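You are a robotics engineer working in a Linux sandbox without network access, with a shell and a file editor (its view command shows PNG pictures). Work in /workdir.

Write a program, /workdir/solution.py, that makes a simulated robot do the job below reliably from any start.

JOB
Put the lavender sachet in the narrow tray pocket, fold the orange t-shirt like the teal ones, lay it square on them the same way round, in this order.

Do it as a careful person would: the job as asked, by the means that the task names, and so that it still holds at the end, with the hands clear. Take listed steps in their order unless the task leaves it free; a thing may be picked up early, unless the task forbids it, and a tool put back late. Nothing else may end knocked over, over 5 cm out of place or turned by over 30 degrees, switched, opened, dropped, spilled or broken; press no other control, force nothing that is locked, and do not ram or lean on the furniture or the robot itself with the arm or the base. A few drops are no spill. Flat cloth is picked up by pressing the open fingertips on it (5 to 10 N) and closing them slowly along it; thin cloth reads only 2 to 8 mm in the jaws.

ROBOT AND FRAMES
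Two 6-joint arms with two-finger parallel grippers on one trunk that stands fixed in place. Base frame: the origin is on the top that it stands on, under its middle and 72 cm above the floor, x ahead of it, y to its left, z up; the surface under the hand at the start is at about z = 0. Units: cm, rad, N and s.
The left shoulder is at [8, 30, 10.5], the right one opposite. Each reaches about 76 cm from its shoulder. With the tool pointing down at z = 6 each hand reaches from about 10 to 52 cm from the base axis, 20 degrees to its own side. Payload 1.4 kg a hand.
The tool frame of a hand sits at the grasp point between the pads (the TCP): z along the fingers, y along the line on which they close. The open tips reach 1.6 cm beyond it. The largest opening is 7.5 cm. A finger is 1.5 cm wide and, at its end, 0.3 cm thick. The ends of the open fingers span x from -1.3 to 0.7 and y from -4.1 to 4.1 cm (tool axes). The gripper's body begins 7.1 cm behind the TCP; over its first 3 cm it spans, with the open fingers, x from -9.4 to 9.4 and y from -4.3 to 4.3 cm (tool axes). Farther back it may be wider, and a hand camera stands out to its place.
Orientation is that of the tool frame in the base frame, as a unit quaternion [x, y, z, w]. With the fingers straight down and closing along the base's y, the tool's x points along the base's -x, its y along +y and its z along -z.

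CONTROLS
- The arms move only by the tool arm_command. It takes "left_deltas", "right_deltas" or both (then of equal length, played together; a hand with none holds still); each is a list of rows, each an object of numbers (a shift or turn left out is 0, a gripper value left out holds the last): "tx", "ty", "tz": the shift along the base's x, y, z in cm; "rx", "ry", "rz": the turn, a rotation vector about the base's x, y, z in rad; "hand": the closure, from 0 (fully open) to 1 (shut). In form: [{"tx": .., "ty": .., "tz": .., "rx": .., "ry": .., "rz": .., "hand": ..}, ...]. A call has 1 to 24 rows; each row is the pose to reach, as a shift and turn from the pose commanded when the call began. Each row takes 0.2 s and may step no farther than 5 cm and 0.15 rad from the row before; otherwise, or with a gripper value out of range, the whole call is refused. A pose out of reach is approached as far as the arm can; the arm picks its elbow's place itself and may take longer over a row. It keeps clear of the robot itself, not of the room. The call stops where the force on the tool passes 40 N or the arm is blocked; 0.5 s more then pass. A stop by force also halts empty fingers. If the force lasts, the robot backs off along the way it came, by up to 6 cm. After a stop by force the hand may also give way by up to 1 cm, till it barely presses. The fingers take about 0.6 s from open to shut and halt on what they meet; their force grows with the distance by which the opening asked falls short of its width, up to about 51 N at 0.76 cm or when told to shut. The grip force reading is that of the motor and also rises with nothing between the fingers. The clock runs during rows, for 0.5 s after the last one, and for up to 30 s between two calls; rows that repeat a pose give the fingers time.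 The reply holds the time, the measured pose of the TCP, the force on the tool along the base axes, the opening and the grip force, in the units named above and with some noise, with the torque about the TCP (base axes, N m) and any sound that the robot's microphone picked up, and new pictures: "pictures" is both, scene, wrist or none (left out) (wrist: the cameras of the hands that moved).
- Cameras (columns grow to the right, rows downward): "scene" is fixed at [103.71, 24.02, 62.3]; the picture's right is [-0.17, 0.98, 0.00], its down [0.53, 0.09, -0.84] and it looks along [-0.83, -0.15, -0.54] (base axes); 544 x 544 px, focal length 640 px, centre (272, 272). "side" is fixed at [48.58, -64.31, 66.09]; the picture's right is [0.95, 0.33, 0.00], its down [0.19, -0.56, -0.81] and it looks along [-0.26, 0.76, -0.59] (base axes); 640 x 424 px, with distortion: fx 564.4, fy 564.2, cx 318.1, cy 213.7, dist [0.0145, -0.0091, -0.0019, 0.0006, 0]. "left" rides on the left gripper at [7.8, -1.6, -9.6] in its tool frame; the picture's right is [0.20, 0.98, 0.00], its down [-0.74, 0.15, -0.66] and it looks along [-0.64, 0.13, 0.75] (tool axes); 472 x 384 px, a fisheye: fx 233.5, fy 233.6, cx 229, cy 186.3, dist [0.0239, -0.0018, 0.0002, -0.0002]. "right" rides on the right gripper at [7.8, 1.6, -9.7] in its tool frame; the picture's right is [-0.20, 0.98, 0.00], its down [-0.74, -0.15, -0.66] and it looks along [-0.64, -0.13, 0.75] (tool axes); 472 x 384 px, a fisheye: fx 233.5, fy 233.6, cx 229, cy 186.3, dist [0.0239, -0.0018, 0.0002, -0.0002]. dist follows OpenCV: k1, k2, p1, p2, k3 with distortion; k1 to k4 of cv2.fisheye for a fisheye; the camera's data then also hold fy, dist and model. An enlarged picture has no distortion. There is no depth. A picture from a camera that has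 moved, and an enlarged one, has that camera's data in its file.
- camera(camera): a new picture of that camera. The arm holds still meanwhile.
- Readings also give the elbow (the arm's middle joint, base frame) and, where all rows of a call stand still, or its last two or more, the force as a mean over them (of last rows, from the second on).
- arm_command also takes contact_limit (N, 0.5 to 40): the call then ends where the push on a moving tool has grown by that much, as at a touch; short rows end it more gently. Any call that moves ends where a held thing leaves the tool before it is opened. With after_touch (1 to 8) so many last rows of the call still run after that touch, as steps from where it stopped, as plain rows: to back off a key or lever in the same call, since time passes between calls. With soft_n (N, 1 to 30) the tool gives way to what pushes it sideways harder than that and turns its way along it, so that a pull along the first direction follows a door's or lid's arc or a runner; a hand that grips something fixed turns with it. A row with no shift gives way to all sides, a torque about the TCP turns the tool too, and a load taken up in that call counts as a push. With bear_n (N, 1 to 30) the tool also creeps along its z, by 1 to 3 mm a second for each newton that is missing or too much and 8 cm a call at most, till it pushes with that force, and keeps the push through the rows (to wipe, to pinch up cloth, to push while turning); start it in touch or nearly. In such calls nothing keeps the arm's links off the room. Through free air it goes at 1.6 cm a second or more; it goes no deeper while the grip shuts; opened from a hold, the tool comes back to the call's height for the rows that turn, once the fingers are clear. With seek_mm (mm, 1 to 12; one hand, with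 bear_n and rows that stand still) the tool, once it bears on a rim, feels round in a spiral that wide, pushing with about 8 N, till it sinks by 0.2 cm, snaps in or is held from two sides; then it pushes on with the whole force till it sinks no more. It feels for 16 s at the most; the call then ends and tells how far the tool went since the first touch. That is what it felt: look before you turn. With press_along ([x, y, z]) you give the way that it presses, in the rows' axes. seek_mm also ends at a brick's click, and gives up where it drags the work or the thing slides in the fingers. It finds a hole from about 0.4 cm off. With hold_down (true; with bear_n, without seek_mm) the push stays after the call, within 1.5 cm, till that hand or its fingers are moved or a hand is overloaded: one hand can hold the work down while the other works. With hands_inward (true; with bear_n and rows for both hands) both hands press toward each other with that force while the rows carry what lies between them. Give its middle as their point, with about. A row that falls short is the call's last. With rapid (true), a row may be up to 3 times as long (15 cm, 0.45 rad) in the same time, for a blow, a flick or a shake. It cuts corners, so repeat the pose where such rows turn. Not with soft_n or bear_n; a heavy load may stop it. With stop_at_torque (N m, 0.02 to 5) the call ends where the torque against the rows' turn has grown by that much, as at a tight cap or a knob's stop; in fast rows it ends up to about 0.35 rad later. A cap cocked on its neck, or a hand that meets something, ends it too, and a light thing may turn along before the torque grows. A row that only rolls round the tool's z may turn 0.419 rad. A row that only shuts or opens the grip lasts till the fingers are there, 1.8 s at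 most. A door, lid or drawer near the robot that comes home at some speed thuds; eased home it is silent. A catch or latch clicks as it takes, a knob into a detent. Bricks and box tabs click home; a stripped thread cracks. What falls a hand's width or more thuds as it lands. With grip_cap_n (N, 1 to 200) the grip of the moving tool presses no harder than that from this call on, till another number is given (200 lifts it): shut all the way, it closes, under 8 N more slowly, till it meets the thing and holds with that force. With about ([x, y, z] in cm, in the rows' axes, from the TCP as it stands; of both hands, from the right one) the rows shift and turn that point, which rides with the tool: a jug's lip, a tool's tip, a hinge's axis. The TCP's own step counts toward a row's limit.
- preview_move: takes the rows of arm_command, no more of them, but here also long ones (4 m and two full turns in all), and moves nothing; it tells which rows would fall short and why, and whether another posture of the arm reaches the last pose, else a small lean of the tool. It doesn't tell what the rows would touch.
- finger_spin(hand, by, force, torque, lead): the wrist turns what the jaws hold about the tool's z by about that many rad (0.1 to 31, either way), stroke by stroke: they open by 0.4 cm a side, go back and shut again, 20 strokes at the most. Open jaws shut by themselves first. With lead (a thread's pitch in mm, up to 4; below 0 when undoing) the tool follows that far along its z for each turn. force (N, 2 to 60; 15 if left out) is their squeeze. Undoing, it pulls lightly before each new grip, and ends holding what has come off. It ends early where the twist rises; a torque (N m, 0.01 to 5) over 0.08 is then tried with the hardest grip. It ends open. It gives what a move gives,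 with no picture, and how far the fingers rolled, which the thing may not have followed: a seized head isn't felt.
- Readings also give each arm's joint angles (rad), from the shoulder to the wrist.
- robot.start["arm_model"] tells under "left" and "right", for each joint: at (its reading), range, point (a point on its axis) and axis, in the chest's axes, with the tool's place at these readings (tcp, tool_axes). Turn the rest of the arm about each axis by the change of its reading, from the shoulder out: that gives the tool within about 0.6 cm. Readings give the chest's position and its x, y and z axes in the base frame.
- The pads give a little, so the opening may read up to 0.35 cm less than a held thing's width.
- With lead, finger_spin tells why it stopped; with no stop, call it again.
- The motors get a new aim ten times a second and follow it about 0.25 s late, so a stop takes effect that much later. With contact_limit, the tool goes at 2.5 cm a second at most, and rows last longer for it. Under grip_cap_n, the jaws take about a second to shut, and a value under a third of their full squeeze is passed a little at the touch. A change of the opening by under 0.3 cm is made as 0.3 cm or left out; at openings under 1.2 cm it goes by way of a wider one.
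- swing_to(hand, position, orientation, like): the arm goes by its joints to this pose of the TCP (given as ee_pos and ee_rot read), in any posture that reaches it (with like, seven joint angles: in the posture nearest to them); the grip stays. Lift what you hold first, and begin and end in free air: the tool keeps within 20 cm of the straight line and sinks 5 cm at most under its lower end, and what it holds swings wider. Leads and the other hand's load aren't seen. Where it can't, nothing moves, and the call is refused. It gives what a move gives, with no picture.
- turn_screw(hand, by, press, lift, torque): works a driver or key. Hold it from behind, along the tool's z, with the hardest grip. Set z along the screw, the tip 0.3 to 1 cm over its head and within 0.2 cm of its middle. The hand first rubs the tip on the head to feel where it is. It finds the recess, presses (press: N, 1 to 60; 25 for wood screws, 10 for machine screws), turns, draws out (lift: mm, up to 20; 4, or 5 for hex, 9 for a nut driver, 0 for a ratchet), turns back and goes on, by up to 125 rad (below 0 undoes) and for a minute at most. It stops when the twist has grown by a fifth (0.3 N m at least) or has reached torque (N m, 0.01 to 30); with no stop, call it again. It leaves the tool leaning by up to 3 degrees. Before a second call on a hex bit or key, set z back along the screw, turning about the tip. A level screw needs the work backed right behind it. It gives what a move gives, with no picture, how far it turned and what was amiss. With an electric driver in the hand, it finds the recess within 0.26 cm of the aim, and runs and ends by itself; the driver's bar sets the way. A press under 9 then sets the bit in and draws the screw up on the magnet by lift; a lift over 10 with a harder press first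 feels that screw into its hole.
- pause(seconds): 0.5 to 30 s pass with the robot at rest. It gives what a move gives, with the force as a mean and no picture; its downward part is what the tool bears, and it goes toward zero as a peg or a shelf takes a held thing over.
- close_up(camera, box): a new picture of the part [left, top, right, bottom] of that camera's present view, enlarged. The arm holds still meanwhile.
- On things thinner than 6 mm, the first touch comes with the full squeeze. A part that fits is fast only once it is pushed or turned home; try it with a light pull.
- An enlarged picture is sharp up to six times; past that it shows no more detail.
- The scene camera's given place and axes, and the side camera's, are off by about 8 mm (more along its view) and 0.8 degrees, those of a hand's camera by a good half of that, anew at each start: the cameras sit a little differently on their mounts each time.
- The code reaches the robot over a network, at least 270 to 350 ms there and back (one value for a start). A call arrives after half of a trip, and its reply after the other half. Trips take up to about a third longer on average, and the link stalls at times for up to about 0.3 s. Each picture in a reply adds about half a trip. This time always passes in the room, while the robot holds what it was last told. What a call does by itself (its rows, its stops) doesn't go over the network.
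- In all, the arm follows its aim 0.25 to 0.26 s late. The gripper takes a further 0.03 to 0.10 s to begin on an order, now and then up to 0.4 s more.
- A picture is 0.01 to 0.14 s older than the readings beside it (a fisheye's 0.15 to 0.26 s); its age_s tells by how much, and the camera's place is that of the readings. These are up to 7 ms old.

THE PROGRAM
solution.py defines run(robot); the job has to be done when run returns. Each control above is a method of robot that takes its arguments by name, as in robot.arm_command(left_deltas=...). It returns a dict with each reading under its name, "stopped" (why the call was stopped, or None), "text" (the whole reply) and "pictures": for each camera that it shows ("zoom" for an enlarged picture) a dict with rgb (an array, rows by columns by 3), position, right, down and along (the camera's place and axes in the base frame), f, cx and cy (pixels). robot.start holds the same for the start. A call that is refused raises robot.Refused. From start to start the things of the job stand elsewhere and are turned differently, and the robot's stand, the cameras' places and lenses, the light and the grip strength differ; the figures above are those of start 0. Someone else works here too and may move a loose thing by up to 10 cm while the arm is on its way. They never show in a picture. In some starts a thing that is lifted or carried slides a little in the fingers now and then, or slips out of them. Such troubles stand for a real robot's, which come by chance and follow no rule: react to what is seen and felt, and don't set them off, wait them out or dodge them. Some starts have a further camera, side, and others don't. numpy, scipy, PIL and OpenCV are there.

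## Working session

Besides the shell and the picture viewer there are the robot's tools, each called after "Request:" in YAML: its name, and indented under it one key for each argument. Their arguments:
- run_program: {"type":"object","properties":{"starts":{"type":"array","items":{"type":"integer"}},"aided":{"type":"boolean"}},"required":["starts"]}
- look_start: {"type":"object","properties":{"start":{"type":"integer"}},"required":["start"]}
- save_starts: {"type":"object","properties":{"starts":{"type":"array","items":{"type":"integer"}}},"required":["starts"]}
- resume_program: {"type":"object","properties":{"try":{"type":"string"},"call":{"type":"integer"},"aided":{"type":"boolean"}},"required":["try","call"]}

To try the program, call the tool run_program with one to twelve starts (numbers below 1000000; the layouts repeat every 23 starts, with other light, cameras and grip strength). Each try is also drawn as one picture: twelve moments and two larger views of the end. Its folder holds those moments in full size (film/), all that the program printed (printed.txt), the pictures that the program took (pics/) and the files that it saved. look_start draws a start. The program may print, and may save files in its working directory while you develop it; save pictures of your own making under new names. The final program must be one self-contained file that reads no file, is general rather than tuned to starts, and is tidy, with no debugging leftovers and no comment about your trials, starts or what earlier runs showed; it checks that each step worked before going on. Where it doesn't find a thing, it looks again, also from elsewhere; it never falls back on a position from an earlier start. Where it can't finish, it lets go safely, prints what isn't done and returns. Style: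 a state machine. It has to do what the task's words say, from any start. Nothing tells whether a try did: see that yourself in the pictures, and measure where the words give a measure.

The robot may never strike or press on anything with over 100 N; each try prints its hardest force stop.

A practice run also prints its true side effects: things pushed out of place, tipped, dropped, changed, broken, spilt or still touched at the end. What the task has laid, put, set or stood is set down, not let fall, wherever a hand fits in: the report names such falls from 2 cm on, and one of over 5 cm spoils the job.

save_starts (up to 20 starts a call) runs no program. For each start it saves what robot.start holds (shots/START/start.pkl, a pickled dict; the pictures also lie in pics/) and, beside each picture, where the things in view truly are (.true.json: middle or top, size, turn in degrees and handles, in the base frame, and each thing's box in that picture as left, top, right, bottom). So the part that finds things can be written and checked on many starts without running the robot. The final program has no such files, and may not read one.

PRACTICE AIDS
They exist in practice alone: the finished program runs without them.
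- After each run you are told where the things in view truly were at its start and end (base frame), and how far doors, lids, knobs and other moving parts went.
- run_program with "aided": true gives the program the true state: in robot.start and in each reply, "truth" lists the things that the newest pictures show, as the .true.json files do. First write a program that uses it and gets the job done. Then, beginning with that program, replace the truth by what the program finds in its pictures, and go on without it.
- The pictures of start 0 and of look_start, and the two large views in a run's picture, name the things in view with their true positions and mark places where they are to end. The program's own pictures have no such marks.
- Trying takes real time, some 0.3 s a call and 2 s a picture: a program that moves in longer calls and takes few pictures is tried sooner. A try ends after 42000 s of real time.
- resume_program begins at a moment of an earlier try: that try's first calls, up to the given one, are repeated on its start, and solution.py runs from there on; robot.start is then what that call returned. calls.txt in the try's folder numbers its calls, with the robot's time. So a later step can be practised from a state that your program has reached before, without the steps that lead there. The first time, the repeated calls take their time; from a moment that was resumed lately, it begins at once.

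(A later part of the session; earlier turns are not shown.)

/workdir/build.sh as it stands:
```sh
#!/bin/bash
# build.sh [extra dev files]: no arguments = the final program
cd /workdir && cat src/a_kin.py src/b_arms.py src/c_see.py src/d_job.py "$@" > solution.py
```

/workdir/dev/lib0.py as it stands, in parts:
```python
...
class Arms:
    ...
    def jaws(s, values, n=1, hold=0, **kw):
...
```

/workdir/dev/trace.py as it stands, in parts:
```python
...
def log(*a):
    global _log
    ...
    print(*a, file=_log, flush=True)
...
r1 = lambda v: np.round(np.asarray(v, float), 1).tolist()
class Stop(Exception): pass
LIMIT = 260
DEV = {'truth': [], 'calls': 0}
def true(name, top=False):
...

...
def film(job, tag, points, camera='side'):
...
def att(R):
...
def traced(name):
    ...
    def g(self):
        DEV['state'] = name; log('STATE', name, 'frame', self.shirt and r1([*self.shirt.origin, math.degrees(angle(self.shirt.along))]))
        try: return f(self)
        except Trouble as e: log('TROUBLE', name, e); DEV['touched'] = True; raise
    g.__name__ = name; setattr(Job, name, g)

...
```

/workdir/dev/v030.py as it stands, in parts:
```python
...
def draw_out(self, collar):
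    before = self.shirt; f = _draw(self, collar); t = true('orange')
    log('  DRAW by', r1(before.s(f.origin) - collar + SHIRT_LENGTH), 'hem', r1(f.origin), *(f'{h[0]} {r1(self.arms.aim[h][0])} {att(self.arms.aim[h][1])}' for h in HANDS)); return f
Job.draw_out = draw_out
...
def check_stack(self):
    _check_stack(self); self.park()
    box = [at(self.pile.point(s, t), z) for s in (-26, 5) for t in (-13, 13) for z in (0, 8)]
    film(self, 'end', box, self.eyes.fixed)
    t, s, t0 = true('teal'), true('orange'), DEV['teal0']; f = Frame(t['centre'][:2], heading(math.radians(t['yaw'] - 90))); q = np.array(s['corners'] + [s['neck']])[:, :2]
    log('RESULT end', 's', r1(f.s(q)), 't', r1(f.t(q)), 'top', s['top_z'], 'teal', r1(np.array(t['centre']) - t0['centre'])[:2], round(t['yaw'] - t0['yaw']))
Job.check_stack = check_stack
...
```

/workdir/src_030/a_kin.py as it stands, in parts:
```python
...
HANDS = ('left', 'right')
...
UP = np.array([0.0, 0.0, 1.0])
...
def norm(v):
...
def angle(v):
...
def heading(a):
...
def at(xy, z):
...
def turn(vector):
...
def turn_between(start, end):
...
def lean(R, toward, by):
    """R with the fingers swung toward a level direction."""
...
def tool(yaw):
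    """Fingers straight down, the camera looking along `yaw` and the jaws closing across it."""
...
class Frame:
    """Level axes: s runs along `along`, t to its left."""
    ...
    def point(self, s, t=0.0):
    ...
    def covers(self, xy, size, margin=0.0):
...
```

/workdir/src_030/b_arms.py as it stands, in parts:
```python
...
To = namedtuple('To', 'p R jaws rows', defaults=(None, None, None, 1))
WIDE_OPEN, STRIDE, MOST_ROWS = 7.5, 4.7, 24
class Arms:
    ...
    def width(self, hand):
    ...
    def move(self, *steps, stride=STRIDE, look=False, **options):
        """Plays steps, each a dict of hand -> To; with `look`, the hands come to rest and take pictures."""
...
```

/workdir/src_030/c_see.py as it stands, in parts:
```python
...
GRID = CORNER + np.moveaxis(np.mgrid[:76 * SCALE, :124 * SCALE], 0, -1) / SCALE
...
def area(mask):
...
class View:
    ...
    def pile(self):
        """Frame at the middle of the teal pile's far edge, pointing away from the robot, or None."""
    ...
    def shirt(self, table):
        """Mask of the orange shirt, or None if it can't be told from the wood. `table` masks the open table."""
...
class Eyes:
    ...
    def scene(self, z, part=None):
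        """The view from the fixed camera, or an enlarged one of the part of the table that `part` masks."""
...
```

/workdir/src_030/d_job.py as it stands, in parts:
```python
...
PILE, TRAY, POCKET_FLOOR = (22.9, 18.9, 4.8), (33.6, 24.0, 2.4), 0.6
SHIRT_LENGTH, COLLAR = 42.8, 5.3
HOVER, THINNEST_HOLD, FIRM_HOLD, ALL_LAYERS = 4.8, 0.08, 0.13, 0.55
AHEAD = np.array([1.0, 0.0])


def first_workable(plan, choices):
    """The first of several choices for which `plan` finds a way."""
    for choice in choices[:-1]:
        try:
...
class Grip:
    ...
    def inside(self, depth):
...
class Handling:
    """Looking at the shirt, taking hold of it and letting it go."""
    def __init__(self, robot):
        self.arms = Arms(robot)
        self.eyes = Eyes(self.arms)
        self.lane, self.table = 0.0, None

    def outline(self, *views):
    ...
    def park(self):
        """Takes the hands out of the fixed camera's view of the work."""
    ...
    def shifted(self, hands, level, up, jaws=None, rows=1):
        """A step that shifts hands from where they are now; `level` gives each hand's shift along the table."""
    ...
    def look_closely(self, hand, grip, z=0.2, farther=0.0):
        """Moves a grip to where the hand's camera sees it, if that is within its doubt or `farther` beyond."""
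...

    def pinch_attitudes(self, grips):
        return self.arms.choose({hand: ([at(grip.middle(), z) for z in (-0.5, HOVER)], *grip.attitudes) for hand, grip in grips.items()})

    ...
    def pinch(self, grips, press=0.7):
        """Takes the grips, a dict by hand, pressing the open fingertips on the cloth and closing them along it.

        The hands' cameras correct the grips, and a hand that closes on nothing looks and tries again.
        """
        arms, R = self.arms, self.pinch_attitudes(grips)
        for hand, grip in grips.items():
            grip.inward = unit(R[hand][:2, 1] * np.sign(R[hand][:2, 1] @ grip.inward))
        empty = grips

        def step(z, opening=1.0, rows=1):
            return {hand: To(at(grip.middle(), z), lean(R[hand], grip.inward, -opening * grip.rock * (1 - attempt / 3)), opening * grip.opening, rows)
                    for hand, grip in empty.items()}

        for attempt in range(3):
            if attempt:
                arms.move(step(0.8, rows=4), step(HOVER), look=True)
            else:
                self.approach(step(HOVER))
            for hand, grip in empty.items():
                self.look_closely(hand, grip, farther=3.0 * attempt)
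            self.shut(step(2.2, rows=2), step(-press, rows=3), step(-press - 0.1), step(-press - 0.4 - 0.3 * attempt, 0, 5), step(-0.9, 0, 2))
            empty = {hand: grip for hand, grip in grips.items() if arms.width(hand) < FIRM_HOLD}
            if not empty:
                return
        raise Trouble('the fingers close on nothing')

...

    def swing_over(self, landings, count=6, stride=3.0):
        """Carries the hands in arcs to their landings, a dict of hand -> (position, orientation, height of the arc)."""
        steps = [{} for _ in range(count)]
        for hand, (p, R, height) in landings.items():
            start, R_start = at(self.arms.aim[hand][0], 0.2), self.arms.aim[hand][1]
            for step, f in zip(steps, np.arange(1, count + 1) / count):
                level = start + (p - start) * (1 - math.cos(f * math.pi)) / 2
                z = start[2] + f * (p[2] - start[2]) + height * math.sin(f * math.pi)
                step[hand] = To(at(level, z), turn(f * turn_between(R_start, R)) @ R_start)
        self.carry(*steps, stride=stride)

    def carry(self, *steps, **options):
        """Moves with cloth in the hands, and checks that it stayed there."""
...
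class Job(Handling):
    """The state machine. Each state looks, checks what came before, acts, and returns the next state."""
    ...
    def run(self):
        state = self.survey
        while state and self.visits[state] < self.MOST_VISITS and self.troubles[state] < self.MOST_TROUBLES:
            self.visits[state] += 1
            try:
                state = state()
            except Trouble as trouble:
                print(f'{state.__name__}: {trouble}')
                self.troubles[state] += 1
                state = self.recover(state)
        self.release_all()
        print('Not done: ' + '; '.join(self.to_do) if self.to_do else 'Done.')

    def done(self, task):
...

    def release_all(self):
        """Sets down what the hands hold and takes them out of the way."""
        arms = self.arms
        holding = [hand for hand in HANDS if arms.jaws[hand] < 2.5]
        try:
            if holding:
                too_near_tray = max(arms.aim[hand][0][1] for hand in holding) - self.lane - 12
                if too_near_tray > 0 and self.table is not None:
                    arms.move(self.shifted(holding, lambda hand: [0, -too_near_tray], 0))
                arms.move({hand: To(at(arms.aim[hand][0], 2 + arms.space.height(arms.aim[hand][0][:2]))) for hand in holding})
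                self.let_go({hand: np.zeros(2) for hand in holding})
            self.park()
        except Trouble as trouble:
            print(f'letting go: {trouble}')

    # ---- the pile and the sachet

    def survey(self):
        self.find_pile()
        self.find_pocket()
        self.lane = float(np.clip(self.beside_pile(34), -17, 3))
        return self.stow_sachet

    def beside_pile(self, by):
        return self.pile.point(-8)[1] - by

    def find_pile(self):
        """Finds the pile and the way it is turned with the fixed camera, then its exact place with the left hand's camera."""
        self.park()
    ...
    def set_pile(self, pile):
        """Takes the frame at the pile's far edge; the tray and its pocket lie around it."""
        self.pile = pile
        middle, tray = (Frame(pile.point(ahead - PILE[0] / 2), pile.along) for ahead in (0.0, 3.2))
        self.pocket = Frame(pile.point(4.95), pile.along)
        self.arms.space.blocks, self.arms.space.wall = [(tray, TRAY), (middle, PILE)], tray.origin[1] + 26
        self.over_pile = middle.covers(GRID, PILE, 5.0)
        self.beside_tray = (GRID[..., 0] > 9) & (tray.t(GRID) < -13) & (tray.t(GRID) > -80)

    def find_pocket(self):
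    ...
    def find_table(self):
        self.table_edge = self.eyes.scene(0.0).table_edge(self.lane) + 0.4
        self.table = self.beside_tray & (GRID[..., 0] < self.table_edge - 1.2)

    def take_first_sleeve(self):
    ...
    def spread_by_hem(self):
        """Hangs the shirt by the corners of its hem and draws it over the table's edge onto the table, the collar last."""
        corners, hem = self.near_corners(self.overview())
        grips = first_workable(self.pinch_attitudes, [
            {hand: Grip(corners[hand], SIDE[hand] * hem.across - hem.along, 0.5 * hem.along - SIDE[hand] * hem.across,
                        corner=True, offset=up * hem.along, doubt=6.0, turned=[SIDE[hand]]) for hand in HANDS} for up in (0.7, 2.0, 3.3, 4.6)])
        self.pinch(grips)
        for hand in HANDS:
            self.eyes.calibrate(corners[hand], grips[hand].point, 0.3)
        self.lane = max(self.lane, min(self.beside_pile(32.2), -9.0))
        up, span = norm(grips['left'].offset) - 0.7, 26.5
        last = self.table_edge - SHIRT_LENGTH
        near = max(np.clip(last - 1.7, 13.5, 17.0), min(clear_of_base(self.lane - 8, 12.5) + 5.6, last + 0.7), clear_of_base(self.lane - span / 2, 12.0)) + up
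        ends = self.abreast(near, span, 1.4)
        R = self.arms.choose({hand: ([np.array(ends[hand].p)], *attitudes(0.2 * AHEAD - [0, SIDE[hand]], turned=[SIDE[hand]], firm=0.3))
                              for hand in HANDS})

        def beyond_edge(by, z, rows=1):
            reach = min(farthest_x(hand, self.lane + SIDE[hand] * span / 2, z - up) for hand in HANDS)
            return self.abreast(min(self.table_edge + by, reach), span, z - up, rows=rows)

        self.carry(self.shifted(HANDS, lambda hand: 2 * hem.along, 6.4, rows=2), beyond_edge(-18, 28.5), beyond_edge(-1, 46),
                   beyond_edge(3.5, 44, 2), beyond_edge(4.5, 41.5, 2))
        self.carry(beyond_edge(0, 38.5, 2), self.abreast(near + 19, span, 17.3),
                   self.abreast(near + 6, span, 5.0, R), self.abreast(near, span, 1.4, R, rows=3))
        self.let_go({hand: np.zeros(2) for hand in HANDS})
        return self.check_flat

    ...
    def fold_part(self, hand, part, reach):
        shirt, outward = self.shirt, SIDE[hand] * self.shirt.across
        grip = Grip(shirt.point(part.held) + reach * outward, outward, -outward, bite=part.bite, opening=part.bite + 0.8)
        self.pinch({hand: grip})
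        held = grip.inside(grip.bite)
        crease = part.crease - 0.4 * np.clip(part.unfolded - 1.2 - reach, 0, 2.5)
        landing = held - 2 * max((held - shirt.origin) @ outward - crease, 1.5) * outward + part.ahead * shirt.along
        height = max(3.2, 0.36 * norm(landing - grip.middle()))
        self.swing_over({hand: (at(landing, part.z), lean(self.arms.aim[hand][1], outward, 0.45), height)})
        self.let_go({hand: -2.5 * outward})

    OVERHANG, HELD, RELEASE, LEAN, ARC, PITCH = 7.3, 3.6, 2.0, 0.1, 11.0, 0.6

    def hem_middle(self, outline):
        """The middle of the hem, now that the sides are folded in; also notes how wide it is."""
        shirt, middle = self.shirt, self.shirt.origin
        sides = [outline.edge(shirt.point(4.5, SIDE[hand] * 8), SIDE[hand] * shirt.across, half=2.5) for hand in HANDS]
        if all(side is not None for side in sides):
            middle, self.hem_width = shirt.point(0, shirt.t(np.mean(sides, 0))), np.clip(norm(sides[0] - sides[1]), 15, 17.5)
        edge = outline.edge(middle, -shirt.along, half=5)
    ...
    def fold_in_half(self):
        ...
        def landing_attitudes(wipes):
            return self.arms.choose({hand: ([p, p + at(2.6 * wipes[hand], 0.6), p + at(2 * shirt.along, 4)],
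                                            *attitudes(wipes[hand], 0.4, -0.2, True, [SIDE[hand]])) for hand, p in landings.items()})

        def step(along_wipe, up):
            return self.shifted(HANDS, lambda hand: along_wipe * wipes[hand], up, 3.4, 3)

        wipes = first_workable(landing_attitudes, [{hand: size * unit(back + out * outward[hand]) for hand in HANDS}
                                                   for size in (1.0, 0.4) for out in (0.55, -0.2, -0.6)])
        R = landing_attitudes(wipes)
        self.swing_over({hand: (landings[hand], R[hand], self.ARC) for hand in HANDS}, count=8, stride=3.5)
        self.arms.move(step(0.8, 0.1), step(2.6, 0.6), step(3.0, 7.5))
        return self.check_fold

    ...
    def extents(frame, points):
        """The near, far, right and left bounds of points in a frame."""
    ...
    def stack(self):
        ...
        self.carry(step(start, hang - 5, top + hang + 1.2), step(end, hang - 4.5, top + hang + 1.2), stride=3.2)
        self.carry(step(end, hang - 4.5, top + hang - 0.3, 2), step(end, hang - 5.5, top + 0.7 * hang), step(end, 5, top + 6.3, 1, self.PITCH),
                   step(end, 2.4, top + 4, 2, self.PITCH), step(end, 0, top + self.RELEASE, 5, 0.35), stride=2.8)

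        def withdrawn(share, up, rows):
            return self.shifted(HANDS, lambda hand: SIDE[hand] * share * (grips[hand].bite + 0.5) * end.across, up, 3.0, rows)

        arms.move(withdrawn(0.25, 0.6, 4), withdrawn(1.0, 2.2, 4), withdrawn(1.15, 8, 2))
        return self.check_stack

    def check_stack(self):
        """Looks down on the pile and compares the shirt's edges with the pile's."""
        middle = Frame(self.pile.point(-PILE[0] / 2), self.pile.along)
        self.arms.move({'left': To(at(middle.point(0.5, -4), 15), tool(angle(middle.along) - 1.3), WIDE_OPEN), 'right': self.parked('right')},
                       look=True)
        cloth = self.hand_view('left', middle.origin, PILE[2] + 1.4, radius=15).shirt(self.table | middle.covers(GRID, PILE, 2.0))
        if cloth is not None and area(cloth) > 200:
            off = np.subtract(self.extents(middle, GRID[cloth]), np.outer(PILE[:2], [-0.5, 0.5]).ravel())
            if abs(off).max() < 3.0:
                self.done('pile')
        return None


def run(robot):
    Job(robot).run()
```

```bash
cd /workdir && python - <<'E'
s=open('src/d_job.py').read()
def rep(a,b):
    global s
    assert s.count(a)==1,(s.count(a),a); s=s.replace(a,b)
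rep("""AHEAD = np.array([1.0, 0.0])
""","""AHEAD = np.array([1.0, 0.0])

# Paths of a fold, as shares of its length and of its height.
ROUND = tuple(((1 - math.cos(a)) / 2, math.sin(a)) for a in np.arange(1, 7) * math.pi / 6)
PEAKED = ((0.07, 0.3), (0.27, 0.63), (0.5, 0.97), (0.6, 1.0), (0.75, 0.7), (0.9, 0.32), (1.0, 0.0))
""")
rep("""        self.lane, self.table = 0.0, None
""","""        self.lane, self.table, self.tray = 0.0, None, None
""")
rep("""    def pinch_attitudes(self, grips):""","""    def keep_off_tray(self, grip, margin):
        \"\"\"Shifts a grip whose outer finger would come within `margin` of the tray's wall.\"\"\"
        finger = grip.inside(grip.bite - grip.opening)
        if self.tray.covers(finger, TRAY, margin):
            grip.offset = grip.offset - (self.tray.t(finger) + TRAY[1] / 2 + margin) * self.tray.across

    def pinch_attitudes(self, grips):""")
rep("""                self.look_closely(hand, grip, farther=3.0 * attempt)
""","""                self.look_closely(hand, grip, farther=3.0 * attempt)
                self.keep_off_tray(grip, 0.9 + 0.8 * attempt)
""")
rep("""    def swing_over(self, landings, count=6, stride=3.0):
        \"\"\"Carries the hands in arcs to their landings, a dict of hand -> (position, orientation, height of the arc).\"\"\"
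        steps = [{} for _ in range(count)]
        for hand, (p, R, height) in landings.items():
            start, R_start = at(self.arms.aim[hand][0], 0.2), self.arms.aim[hand][1]
            for step, f in zip(steps, np.arange(1, count + 1) / count):
                level = start + (p - start) * (1 - math.cos(f * math.pi)) / 2
                z = start[2] + f * (p[2] - start[2]) + height * math.sin(f * math.pi)
                step[hand] = To(at(level, z), turn(f * turn_between(R_start, R)) @ R_start)
        self.carry(*steps, stride=stride)
""","""    def swing_over(self, landings, path, height, stride=3.0):
        \"\"\"Carries the hands along a path to their landings, a dict of hand -> (position, orientation).\"\"\"
        steps = [{} for _ in path]
        for hand, (p, R) in landings.items():
            start, R_start = at(self.arms.aim[hand][0], 0.2), self.arms.aim[hand][1]
            for i, (share, rise) in enumerate(path):
                turned = turn((i + 1) / len(path) * turn_between(R_start, R))
                steps[i][hand] = To(start + share * (p - start) + rise * height * UP, turned @ R_start)
        self.carry(*steps, stride=stride)
""")
rep("""        height = max(3.2, 0.36 * norm(landing - grip.middle()))
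        self.swing_over({hand: (at(landing, part.z), lean(self.arms.aim[hand][1], outward, 0.45), height)})
""","""        height = max(3.2, 0.36 * norm(landing - grip.middle()))
        self.swing_over({hand: (at(landing, part.z), lean(self.arms.aim[hand][1], outward, 0.45))}, ROUND, height)
""")
rep("""self.swing_over({hand: (landings[hand], R[hand], self.ARC) for hand in HANDS}, count=8, stride=3.5)""",
    """self.swing_over({hand: (landings[hand], R[hand]) for hand in HANDS}, self.PATH, self.ARC, stride=3.5)""")
rep("OVERHANG, HELD, RELEASE, LEAN, ARC, PITCH = 7.3, 3.6, 2.0, 0.1, 11.0, 0.6","OVERHANG, HELD, RELEASE, LEAN, PATH, ARC, PITCH, OUT = 7.8, 2.8, 2.0, 0.1, PEAKED, 19.0, 0.6, 0.55")
rep("for out in (0.55, -0.2, -0.6)])","for out in (self.OUT, -0.2, -0.6)])")
rep("""            except Trouble as trouble:
                print(f'{state.__name__}: {trouble}')
""","""            except Exception as trouble:
                print(f'{state.__name__}: {trouble}')
""")
i=s.index("    def release_all(self):"); j=s.index("    # ---- the pile and the sachet")
s=s[:i]+'''    def release_all(self):
        """Sets down what the hands hold and takes them out of the way; one of these steps failing doesn't stop the others."""
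        for step in (self.set_down, self.open_hands, self.lift_hands, self.park):
            try:
                step()
            except Trouble as trouble:
                print(f'letting go: {trouble}')

    def set_down(self):
        arms = self.arms
        raised = [hand for hand in HANDS if arms.jaws[hand] == 0 and arms.aim[hand][0][2] > 3.5]
        if raised:
            too_near_tray = max(arms.aim[hand][0][1] for hand in raised) - self.lane - 14
            if too_near_tray > 0 and self.table is not None:
                arms.move(self.shifted(raised, lambda hand: np.zeros(2), 3), self.shifted(raised, lambda hand: [0, -too_near_tray], 3))
            arms.move({hand: To(at(arms.aim[hand][0], 2 + arms.space.height(arms.aim[hand][0][:2]))) for hand in raised})

    def open_hands(self):
        shut = [hand for hand in HANDS if self.arms.jaws[hand] < 2.5]
        if shut:
            self.arms.move({hand: To(jaws=self.arms.width(hand) + 2.8, rows=3) for hand in shut}, grip_cap_n=200)

    def lift_hands(self):
        low = [hand for hand in HANDS if self.arms.aim[hand][0][2] < 8]
        if low:
            self.arms.move(self.shifted(low, lambda hand: np.zeros(2), 7))

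'''+s[j:]
rep("self.lane = float(np.clip(self.beside_pile(34), -17, 3))","self.lane = min(np.clip(self.beside_pile(36), -14, 3), self.beside_pile(33))")
rep("self.lane = max(self.lane, min(self.beside_pile(32.2), -9.0))","self.lane = min(np.clip(-9, self.beside_pile(34), self.beside_pile(32.2)), 3)")
rep("up, span = norm(grips['left'].offset) - 0.7, 26.5","up, span = grips['right'].offset @ hem.along - 0.7, 26.5")
rep("""        middle, tray = (Frame(pile.point(ahead - PILE[0] / 2), pile.along) for ahead in (0.0, 3.2))
        self.pocket = Frame(pile.point(4.95), pile.along)
        self.arms.space.blocks, self.arms.space.wall = [(tray, TRAY), (middle, PILE)], tray.origin[1] + 26
        self.over_pile = middle.covers(GRID, PILE, 5.0)
        self.beside_tray = (GRID[..., 0] > 9) & (tray.t(GRID) < -13) & (tray.t(GRID) > -80)
""","""        middle, self.tray = (Frame(pile.point(ahead - PILE[0] / 2), pile.along) for ahead in (0.0, 3.2))
        self.pocket = Frame(pile.point(4.95), pile.along)
        self.arms.space.blocks, self.arms.space.wall = [(self.tray, TRAY), (middle, PILE)], self.tray.origin[1] + 26
""")
rep("""        self.table = self.beside_tray & (GRID[..., 0] < self.table_edge - 1.2)
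""","""        x, beside_tray = GRID[..., 0], -self.tray.t(GRID)
        self.table = (9 < x) & (x < self.table_edge - 1.2) & (13 < beside_tray) & (beside_tray < 80)
""")
i=s.index("    def check_stack(self):"); j=s.index("\n\ndef run(robot)")
s=s[:i]+'''    def check_stack(self):
        """Compares the shirt's edges with the pile's."""
        self.park()
        middle = Frame(self.pile.point(-PILE[0] / 2), self.pile.along)
        view = self.eyes.scene(PILE[2] + 1, Frame(middle.point(0, -5), middle.along).covers(GRID, PILE, 10.0))
        cloth = view.shirt(self.table | middle.covers(GRID, PILE, 2.0))
        if cloth is not None and area(cloth) > 200:
            off = np.subtract(self.extents(middle, GRID[cloth]), np.outer(PILE[:2], [-0.5, 0.5]).ravel())
            if abs(off).max() < 3.0:
                self.done('pile')
        return None
'''+s[j:]
open('src/d_job.py','w').write(s)
t=open('dev/trace.py').read()
t=t.replace("class Stop(Exception): pass","class Stop(BaseException): pass").replace("except Trouble as e: log('TROUBLE', name, e); DEV['touched'] = True; raise","except Trouble as e: log('TROUBLE', name, e); DEV['touched'] = True; raise\n        except Exception: log('CRASH', traceback.format_exc()); raise")
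open('dev/trace.py','w').write(t)
E
grep -n "over_pile\|beside_tray" src/*.py
cat > dev/v031.py <<'E'

ORDER = [0, 3, 4, 5, 6, 8, 10, 11, 12, 14, 17, 20]
FLAT = ((0.07, 0.38), (0.25, 0.73), (0.45, 1.0), (0.65, 1.0), (0.8, 0.9), (0.92, 0.45), (1.0, 0.0))
def variants(job, n):
    v = ORDER.index(n % 23) if n % 23 in ORDER else n
    job.PATH, job.ARC = ((PEAKED, 19.0), (FLAT, 15.0))[v % 2]
    job.OUT = (0.55, 0.15)[v // 2 % 2]
    log('VARIANT out', job.OUT, 'arc', job.ARC)
def around(job, far): return [at(job.shirt.point(s, t), z) for s in (-8, far) for t in (-12, 12) for z in (0, 8)]
_swing = Handling.swing_over
def swing_over(self, landings, *a, **k):
    if len(landings) == 2: film(self, 'drawn', around(self, 44), self.eyes.fixed)
    _swing(self, landings, *a, **k)
    if len(landings) == 2:
        log('  LAND', *(f'{h[0]} {r1(self.arms.aim[h][0])} {att(self.arms.aim[h][1])}' for h in HANDS)); film(self, 'landed', around(self, 22), self.eyes.fixed)
Handling.swing_over = swing_over

_draw = Job.draw_out
def draw_out(self, collar):
    before = self.shirt; f = _draw(self, collar)
    log('  DRAW by', r1(before.s(f.origin) - collar + SHIRT_LENGTH), 'hem', r1(f.origin), *(f'{h[0]} {r1(self.arms.aim[h][0])} {att(self.arms.aim[h][1])}' for h in HANDS)); return f
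Job.draw_out = draw_out

_off = Handling.keep_off_tray
def keep_off_tray(self, grip, margin):
    o = grip.offset; _off(self, grip, margin)
    if norm(np.atleast_1d(grip.offset - o)) > 0: log('  OFFTRAY', r1(grip.offset - o))
Handling.keep_off_tray = keep_off_tray

_check_stack = Job.check_stack
def check_stack(self):
    DEV['tag'] = 'end'; _check_stack(self); DEV['tag'] = None
    self.arms.move({'left': To(at(self.pile.point(-11.5, 1), 20), tool(angle(self.pile.along) - 1.5), WIDE_OPEN)}, look=True)
    t, s, t0 = true('teal'), true('orange'), DEV['teal0']; f = Frame(t['centre'][:2], heading(math.radians(t['yaw'] - 90))); q = np.array(s['corners'] + [s['neck']])[:, :2]
    log('RESULT end', 's', r1(f.s(q)), 't', r1(f.t(q)), 'top', s['top_z'], 'teal', r1(np.array(t['centre']) - t0['centre'])[:2], round(t['yaw'] - t0['yaw']))
Job.check_stack = check_stack
DEV['retrace'] = ('check_stack',)
LIMIT = 360
E
./build.sh dev/trace.py dev/v031.py && time OMP_NUM_THREADS=1 python dev/mock2.py 2>&1 | cut -c1-200
```

```text
src/d_job.py:399:        x, beside_tray = GRID[..., 0], -self.tray.t(GRID)
src/d_job.py:400:        self.table = (9 < x) & (x < self.table_edge - 1.2) & (13 < beside_tray) & (beside_tray < 80)
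0 sim 213 cpu 13 piled {} Done.
1 sim 213 cpu 13 piled {} Done.
2 sim 215 cpu 12 piled {} Done.
3 sim 213 cpu 12 piled {} Done.
4 sim 216 cpu 13 piled {} Done.
5 sim 212 cpu 13 piled {} Done.
6 sim 217 cpu 13 piled {} Done.
7 sim 215 cpu 12 piled {} Done.
8 sim 216 cpu 13 piled {} Done.
9 sim 216 cpu 15 piled {} Done.
10 sim 213 cpu 14 piled {} Done.
11 sim 212 cpu 15 piled {} Done.
12 sim 214 cpu 16 piled {} Done.
13 sim 216 cpu 16 piled {} Done.
14 sim 213 cpu 19 piled {} Done.
15 sim 220 cpu 16 piled {} Done.
16 sim 215 cpu 17 piled {} Done.
17 sim 216 cpu 18 piled {} Done.
18 sim 212 cpu 14 piled {} Done.
19 sim 215 cpu 13 piled {} Done.
20 sim 215 cpu 13 piled {} Done.
21 sim 221 cpu 13 piled {} Done.
22 sim 211 cpu 10 piled {} Done.
real	2m47.195s
user	4m19.767s
sys	0m22.267s
```

```bash
cd /workdir && cp -r src src_031
```

```text
(no output)
```

Request:
run_program:
  starts: [322,325,326,327,328,330,332,333,334,336,339,342]
  aided: true

```text
start 322: the program ran to its end; ended at 258 s after 91 calls; force stops 0; side effects: none; picture: runs/031_start322/film.png
truly, at the start (base frame, cm): lavender sachet middle [51.0, 12.0, 1.1], turned 100.0 degrees; narrow tray pocket top [47.3, 30.2, 0.6], turned 91.0 degrees; orange t-shirt middle [28.8, -18.3, 3.2], its own corners (two of the hem, then the upper outer ends) [[36.7, -18.8, 0.1], [29.4, -18.7, 0.1], [25.1, -7.9, 0.1], [33.3, -26.6, 0.1]], the middle of its top edge [20.7, -15.1, 0.5], 21% lying open; folded teal t-shirt middle [30.9, 29.8, 3.7], turned 91.0 degrees; laundry tray middle [34.1, 30.0, 1.2], turned 91.0 degrees; folded teal t-shirt middle [30.6, 30.1, 1.6], turned 90.0 degrees; bulb guard middle [35.7, -33.3, -32.5], turned 90.0 degrees
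truly, at the end (base frame, cm): lavender sachet middle [46.9, 30.1, 1.7], turned 87.0 degrees; narrow tray pocket top [47.3, 30.2, 0.6], turned 91.0 degrees; orange t-shirt middle [32.0, 29.6, 6.4], its own corners (two of the hem, then the upper outer ends) [[22.6, 27.8, 5.8], [26.0, 30.6, 5.6], [33.6, 31.3, 6.1], [32.9, 22.7, 6.5]], the middle of its top edge [20.6, 28.6, 4.9], 26% lying open; folded teal t-shirt middle [30.9, 29.8, 3.7], turned 91.0 degrees; folded teal t-shirt middle [30.6, 30.1, 1.6], turned 90.0 degrees; laundry tray middle [34.0, 30.0, 1.2], turned 91.0 degrees
Done.

start 325: the program ran to its end; ended at 251 s after 107 calls; force stops 0; side effects: none; picture: runs/031_start325/film.png
truly, at the start (base frame, cm): lavender sachet middle [48.7, 11.8, 1.1], turned 84.0 degrees; narrow tray pocket top [46.7, 31.2, 0.6], turned 94.0 degrees; orange t-shirt middle [37.5, -20.8, 3.2], its own corners (two of the hem, then the upper outer ends) [[45.4, -20.7, 0.1], [38.1, -21.2, 0.1], [33.0, -10.7, 0.1], [42.6, -28.8, 0.1]], the middle of its top edge [29.2, -18.2, 0.5], 20% lying open; folded teal t-shirt middle [30.4, 29.9, 3.7], turned 94.0 degrees; laundry tray middle [33.5, 30.3, 1.2], turned 94.0 degrees; folded teal t-shirt middle [29.9, 30.0, 1.6], turned 93.0 degrees
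truly, at the end (base frame, cm): lavender sachet middle [46.6, 31.1, 1.7], turned 94.0 degrees; narrow tray pocket top [46.7, 31.2, 0.6], turned 94.0 degrees; orange t-shirt middle [25.4, 10.6, 2.5], its own corners (two of the hem, then the upper outer ends) [[31.6, -7.4, 0.9], [16.3, -6.6, 2.2], [22.1, 13.9, 3.6], [30.8, 16.1, 3.3]], the middle of its top edge [26.8, 27.3, 4.9], 42% lying open; folded teal t-shirt middle [30.4, 29.9, 3.7], turned 94.0 degrees; folded teal t-shirt middle [29.9, 30.0, 1.6], turned 93.0 degrees; laundry tray middle [33.5, 30.3, 1.2], turned 94.0 degrees
fold_in_half: the fingers close on nothing
letting go: a hand fell short
stack: the teal pile doesn't show from close by
stack: the teal pile doesn't show from close by
stack: the teal pile doesn't show from close by
stack: the teal pile doesn't show from close by
Not done: lay it on the pile

start 326: the program ran to its end; ended at 240 s after 91 calls; force stops 0; side effects: none; picture: runs/031_start326/film.png
truly, at the start (base frame, cm): lavender sachet middle [48.6, 10.5, 1.1], turned 80.0 degrees; narrow tray pocket top [46.8, 30.7, 0.6], turned 91.0 degrees; orange t-shirt middle [31.5, -18.8, 3.2], its own corners (two of the hem, then the upper outer ends) [[38.9, -21.7, 0.1], [32.0, -19.4, 0.1], [31.2, -7.8, 0.1], [33.3, -28.1, 0.1]], the middle of its top edge [24.9, -13.2, 0.5], 21% lying open; folded teal t-shirt middle [30.5, 30.1, 3.7], turned 92.0 degrees; laundry tray middle [33.6, 30.4, 1.2], turned 91.0 degrees; folded teal t-shirt middle [30.0, 30.4, 1.6], turned 91.0 degrees
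truly, at the end (base frame, cm): lavender sachet middle [46.6, 30.7, 1.7], turned 89.0 degrees; narrow tray pocket top [46.8, 30.7, 0.6], turned 91.0 degrees; orange t-shirt middle [32.6, 30.0, 6.4], its own corners (two of the hem, then the upper outer ends) [[24.2, 29.0, 6.3], [24.7, 31.7, 6.0], [31.5, 32.4, 6.0], [32.5, 20.4, 4.0]], the middle of its top edge [22.2, 29.2, 4.9], 25% lying open; folded teal t-shirt middle [30.4, 30.1, 3.7], turned 92.0 degrees; folded teal t-shirt middle [30.0, 30.4, 1.6], turned 91.0 degrees; laundry tray middle [33.6, 30.4, 1.2], turned 91.0 degrees
Done.

start 327: the program ran to its end; ended at 249 s after 97 calls; force stops 0; side effects: none; picture: runs/031_start327/film.png
truly, at the start (base frame, cm): lavender sachet middle [53.4, 8.0, 1.1], turned 92.0 degrees; narrow tray pocket top [49.7, 25.5, 0.6], turned 87.0 degrees; orange t-shirt middle [36.6, -24.0, 3.2], its own corners (two of the hem, then the upper outer ends) [[44.5, -24.0, 0.1], [37.2, -24.4, 0.1], [32.1, -13.9, 0.1], [41.7, -32.0, 0.1]], the middle of its top edge [28.3, -21.3, 0.5], 21% lying open; folded teal t-shirt middle [33.4, 26.1, 3.7], turned 88.0 degrees; laundry tray middle [36.5, 26.2, 1.2], turned 87.0 degrees; folded teal t-shirt middle [33.2, 26.7, 1.6], turned 87.0 degrees
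truly, at the end (base frame, cm): lavender sachet middle [49.8, 26.1, 1.7], turned 89.0 degrees; narrow tray pocket top [49.8, 25.5, 0.6], turned 87.0 degrees; orange t-shirt middle [34.4, 26.7, 6.4], its own corners (two of the hem, then the upper outer ends) [[26.7, 25.1, 5.6], [28.4, 29.8, 5.3], [31.3, 31.7, 6.1], [30.1, 19.1, 5.1]], the middle of its top edge [22.9, 26.8, 4.9], 26% lying open; folded teal t-shirt middle [33.4, 26.1, 3.7], turned 88.0 degrees; folded teal t-shirt middle [33.2, 26.7, 1.6], turned 87.0 degrees; laundry tray middle [36.6, 26.2, 1.2], turned 87.0 degrees
Done.

start 328: the program ran to its end; ended at 254 s after 94 calls; force stops 0; side effects: none; picture: runs/031_start328/film.png
truly, at the start (base frame, cm): lavender sachet middle [50.8, 12.0, 1.1], turned 87.0 degrees; narrow tray pocket top [46.4, 30.0, 0.6], turned 89.0 degrees; orange t-shirt middle [30.8, -14.8, 3.2], its own corners (two of the hem, then the upper outer ends) [[38.7, -15.8, 0.1], [31.4, -15.2, 0.1], [27.8, -4.2, 0.1], [34.8, -23.3, 0.1]], the middle of its top edge [23.0, -11.0, 0.5], 20% lying open; folded teal t-shirt middle [30.0, 30.0, 3.7], turned 90.0 degrees; laundry tray middle [33.1, 30.2, 1.2], turned 89.0 degrees; folded teal t-shirt middle [29.8, 30.5, 1.6], turned 89.0 degrees; green tart box left side middle [44.2, -20.8, -16.3], turned to 0.0 degrees (shut 90.0, open 0.0); bulb guard middle [35.7, -33.3, -32.5], turned 90.0 degrees
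truly, at the end (base frame, cm): lavender sachet middle [46.1, 28.9, 1.7], turned 90.0 degrees; narrow tray pocket top [46.4, 30.0, 0.6], turned 89.0 degrees; orange t-shirt middle [30.5, 29.6, 6.3], its own corners (two of the hem, then the upper outer ends) [[22.4, 27.9, 6.0], [23.7, 32.6, 5.5], [30.5, 33.4, 6.1], [28.2, 22.8, 5.2]], the middle of its top edge [19.3, 29.5, 4.9], 25% lying open; folded teal t-shirt middle [30.0, 30.0, 3.7], turned 90.0 degrees; folded teal t-shirt middle [29.8, 30.5, 1.6], turned 89.0 degrees; laundry tray middle [33.1, 30.2, 1.2], turned 89.0 degrees; green tart box left side middle [44.2, -20.8, -16.3], turned to 0.0 degrees (shut 90.0, open 0.0)
truly, parts that move: green tart box left side turns from 90 (shut) to 0 (open) degrees: 0 at the start, 0 to 0 on the way, 0 at the end
Done.

start 330: the program ran to its end; ended at 245 s after 91 calls; force stops 0; side effects: none; picture: runs/031_start330/film.png
truly, at the start (base frame, cm): lavender sachet middle [49.2, 10.2, 1.1], turned 106.0 degrees; narrow tray pocket top [46.7, 30.5, 0.6], turned 92.0 degrees; orange t-shirt middle [35.1, -21.3, 3.2], its own corners (two of the hem, then the upper outer ends) [[43.0, -21.9, 0.1], [35.7, -21.7, 0.1], [31.5, -10.8, 0.1], [39.4, -29.7, 0.1]], the middle of its top edge [27.1, -17.9, 0.5], 20% lying open; folded teal t-shirt middle [30.3, 29.8, 3.7], turned 92.0 degrees; laundry tray middle [33.4, 30.1, 1.2], turned 92.0 degrees; folded teal t-shirt middle [29.8, 30.1, 1.6], turned 91.0 degrees
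truly, at the end (base frame, cm): lavender sachet middle [46.7, 30.4, 1.7], turned 89.0 degrees; narrow tray pocket top [46.7, 30.5, 0.6], turned 92.0 degrees; orange t-shirt middle [31.0, 30.2, 6.3], its own corners (two of the hem, then the upper outer ends) [[22.8, 25.0, 5.5], [22.6, 34.3, 5.9], [31.5, 35.4, 5.7], [31.7, 20.5, 4.8]], the middle of its top edge [20.3, 29.4, 4.9], 27% lying open; folded teal t-shirt middle [30.3, 29.8, 3.7], turned 92.0 degrees; folded teal t-shirt middle [29.8, 30.1, 1.6], turned 91.0 degrees; laundry tray middle [33.4, 30.1, 1.2], turned 92.0 degrees
Done.

start 332: the program ran to its end; ended at 247 s after 91 calls; force stops 0; side effects: none; picture: runs/031_start332/film.png
truly, at the start (base frame, cm): lavender sachet middle [53.1, 7.5, 1.1], turned 98.0 degrees; narrow tray pocket top [49.9, 24.5, 0.6], turned 87.0 degrees; orange t-shirt middle [32.9, -22.5, 3.2], its own corners (two of the hem, then the upper outer ends) [[40.8, -21.9, 0.1], [33.6, -22.9, 0.1], [27.7, -12.8, 0.1], [38.6, -30.1, 0.1]], the middle of its top edge [24.5, -20.5, 0.5], 21% lying open; folded teal t-shirt middle [33.5, 25.1, 3.7], turned 88.0 degrees; laundry tray middle [36.6, 25.2, 1.2], turned 87.0 degrees; folded teal t-shirt middle [33.3, 25.7, 1.6], turned 87.0 degrees
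truly, at the end (base frame, cm): lavender sachet middle [49.5, 24.4, 1.7], turned 86.0 degrees; narrow tray pocket top [49.9, 24.5, 0.6], turned 87.0 degrees; orange t-shirt middle [34.3, 24.2, 6.3], its own corners (two of the hem, then the upper outer ends) [[26.6, 23.0, 5.8], [25.6, 25.2, 6.1], [32.4, 25.5, 5.9], [36.5, 17.5, 6.5]], the middle of its top edge [23.0, 23.3, 4.9], 26% lying open; folded teal t-shirt middle [33.5, 25.1, 3.7], turned 88.0 degrees; folded teal t-shirt middle [33.3, 25.7, 1.6], turned 87.0 degrees; laundry tray middle [36.6, 25.2, 1.2], turned 87.0 degrees
Done.

start 333: the program ran to its end; ended at 235 s after 92 calls; force stops 0; side effects: none; picture: runs/031_start333/film.png
truly, at the start (base frame, cm): lavender sachet middle [51.2, 10.9, 1.1], turned 106.0 degrees; narrow tray pocket top [45.9, 29.4, 0.6], turned 89.0 degrees; orange t-shirt middle [39.3, -13.7, 3.2], its own corners (two of the hem, then the upper outer ends) [[47.2, -13.0, 0.1], [40.0, -14.1, 0.1], [34.0, -4.1, 0.1], [45.2, -21.2, 0.1]], the middle of its top edge [30.9, -11.8, 0.5], 20% lying open; folded teal t-shirt middle [29.5, 29.5, 3.7], turned 89.0 degrees; laundry tray middle [32.7, 29.7, 1.2], turned 89.0 degrees; folded teal t-shirt middle [29.3, 30.0, 1.6], turned 88.0 degrees
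truly, at the end (base frame, cm): lavender sachet middle [45.7, 29.4, 1.7], turned 84.0 degrees; narrow tray pocket top [45.9, 29.4, 0.6], turned 89.0 degrees; orange t-shirt middle [31.0, 30.3, 6.3], its own corners (two of the hem, then the upper outer ends) [[22.3, 26.4, 5.6], [24.6, 33.3, 5.3], [31.7, 38.1, 7.0], [32.1, 21.9, 5.3]], the middle of its top edge [19.4, 28.9, 4.9], 28% lying open; folded teal t-shirt middle [29.5, 29.5, 3.7], turned 89.0 degrees; folded teal t-shirt middle [29.3, 30.0, 1.6], turned 88.0 degrees; laundry tray middle [32.7, 29.7, 1.2], turned 89.0 degrees
Done.

start 334: the program ran to its end; ended at 264 s after 93 calls; force stops 0; side effects: none; picture: runs/031_start334/film.png
truly, at the start (base frame, cm): lavender sachet middle [52.0, 20.3, 1.1], turned 111.0 degrees; narrow tray pocket top [45.1, 40.8, 0.6], turned 90.0 degrees; orange t-shirt middle [38.5, -10.6, 3.2], its own corners (two of the hem, then the upper outer ends) [[46.1, -12.9, 0.1], [39.0, -11.1, 0.1], [37.3, 0.4, 0.1], [40.9, -19.7, 0.1]], the middle of its top edge [31.4, -5.5, 0.5], 20% lying open; laundry tray middle [31.9, 40.8, 1.2], turned 90.0 degrees; folded teal t-shirt middle [28.7, 40.6, 3.7], turned 90.0 degrees; folded teal t-shirt middle [28.5, 41.0, 1.6], turned 89.0 degrees; tap pin middle [38.7, 15.0, -30.8], turned 90.0 degrees
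truly, at the end (base frame, cm): lavender sachet middle [45.4, 41.9, 1.7], turned -95.0 degrees; narrow tray pocket top [45.2, 40.7, 0.6], turned 90.0 degrees; orange t-shirt middle [30.3, 40.2, 6.5], its own corners (two of the hem, then the upper outer ends) [[22.4, 37.8, 4.9], [23.3, 43.2, 5.2], [28.2, 43.6, 6.1], [30.1, 33.6, 6.4]], the middle of its top edge [19.5, 39.7, 4.9], 26% lying open; folded teal t-shirt middle [28.8, 40.6, 3.7], turned 90.0 degrees; folded teal t-shirt middle [28.5, 41.0, 1.6], turned 89.0 degrees; laundry tray middle [31.9, 40.8, 1.2], turned 90.0 degrees
Done.

start 336: the program ran to its end; ended at 249 s after 93 calls; force stops 0; side effects: none; picture: runs/031_start336/film.png
truly, at the start (base frame, cm): lavender sachet middle [48.5, 13.9, 1.1], turned 78.0 degrees; narrow tray pocket top [45.1, 35.9, 0.6], turned 91.0 degrees; orange t-shirt middle [34.5, -16.4, 3.2], its own corners (two of the hem, then the upper outer ends) [[42.2, -18.3, 0.1], [35.1, -17.0, 0.1], [32.7, -5.5, 0.1], [37.5, -25.4, 0.1]], the middle of its top edge [27.2, -11.8, 0.5], 21% lying open; laundry tray middle [31.9, 35.7, 1.2], turned 91.0 degrees; folded teal t-shirt middle [28.7, 35.4, 3.7], turned 91.0 degrees; folded teal t-shirt middle [28.4, 35.7, 1.6], turned 90.0 degrees
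truly, at the end (base frame, cm): lavender sachet middle [45.3, 35.8, 1.7], turned 94.0 degrees; narrow tray pocket top [45.1, 35.9, 0.6], turned 91.0 degrees; orange t-shirt middle [30.3, 35.7, 6.4], its own corners (two of the hem, then the upper outer ends) [[21.4, 32.7, 5.1], [21.7, 38.0, 5.7], [30.4, 43.0, 6.8], [34.6, 25.8, 4.6]], the middle of its top edge [19.4, 35.1, 4.9], 26% lying open; folded teal t-shirt middle [28.7, 35.4, 3.7], turned 91.0 degrees; folded teal t-shirt middle [28.4, 35.7, 1.6], turned 90.0 degrees; laundry tray middle [31.9, 35.7, 1.2], turned 91.0 degrees
Done.

start 339: the program ran to its end; ended at 252 s after 93 calls; force stops 0; side effects: none; picture: runs/031_start339/film.png
truly, at the start (base frame, cm): lavender sachet middle [51.4, 21.4, 1.1], turned 90.0 degrees; narrow tray pocket top [45.1, 39.2, 0.6], turned 87.0 degrees; orange t-shirt middle [36.8, -9.8, 3.2], its own corners (two of the hem, then the upper outer ends) [[44.7, -10.4, 0.1], [37.4, -10.2, 0.1], [33.1, 0.6, 0.1], [41.2, -18.1, 0.1]], the middle of its top edge [28.8, -6.5, 0.5], 21% lying open; laundry tray middle [31.9, 39.8, 1.2], turned 87.0 degrees; folded teal t-shirt middle [28.8, 39.7, 3.7], turned 88.0 degrees; folded teal t-shirt middle [28.5, 40.3, 1.6], turned 87.0 degrees
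truly, at the end (base frame, cm): lavender sachet middle [44.8, 38.0, 1.7], turned 87.0 degrees; narrow tray pocket top [45.1, 39.2, 0.6], turned 87.0 degrees; orange t-shirt middle [30.1, 38.9, 6.3], its own corners (two of the hem, then the upper outer ends) [[20.1, 35.8, 5.5], [21.4, 41.6, 6.3], [29.7, 42.5, 6.2], [31.2, 31.1, 5.4]], the middle of its top edge [19.3, 38.5, 4.9], 26% lying open; folded teal t-shirt middle [28.7, 39.7, 3.7], turned 88.0 degrees; folded teal t-shirt middle [28.5, 40.3, 1.6], turned 87.0 degrees; laundry tray middle [31.9, 39.8, 1.2], turned 87.0 degrees
Done.

start 342: the program ran to its end; ended at 267 s after 108 calls; force stops 0; side effects: none; picture: runs/031_start342/film.png
truly, at the start (base frame, cm): lavender sachet middle [50.1, 20.9, 1.1], turned 99.0 degrees; narrow tray pocket top [45.3, 39.5, 0.6], turned 87.0 degrees; orange t-shirt middle [35.1, -10.7, 3.2], its own corners (two of the hem, then the upper outer ends) [[42.9, -9.2, 0.1], [35.8, -10.9, 0.1], [29.0, -1.5, 0.1], [41.5, -17.6, 0.1]], the middle of its top edge [26.5, -9.5, 0.5], 21% lying open; laundry tray middle [32.1, 40.2, 1.2], turned 87.0 degrees; folded teal t-shirt middle [28.9, 40.2, 3.7], turned 88.0 degrees; folded teal t-shirt middle [28.7, 40.8, 1.6], turned 87.0 degrees; tap pin middle [38.7, 15.0, -30.8], turned 90.0 degrees
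truly, at the end (base frame, cm): lavender sachet middle [45.9, 40.1, 1.7], turned -95.0 degrees; narrow tray pocket top [45.4, 39.5, 0.6], turned 87.0 degrees; orange t-shirt middle [30.1, 41.9, 6.7], its own corners (two of the hem, then the upper outer ends) [[21.9, 39.6, 4.9], [23.6, 43.7, 6.0], [31.7, 42.3, 7.2], [31.7, 38.5, 6.0]], the middle of its top edge [19.5, 41.5, 4.9], 24% lying open; folded teal t-shirt middle [29.0, 40.2, 3.7], turned 87.0 degrees; folded teal t-shirt middle [28.8, 40.8, 1.6], turned 86.0 degrees; laundry tray middle [32.2, 40.2, 1.2], turned 87.0 degrees
stack: the fingers missed some layers of the folded shirt
Done.
```

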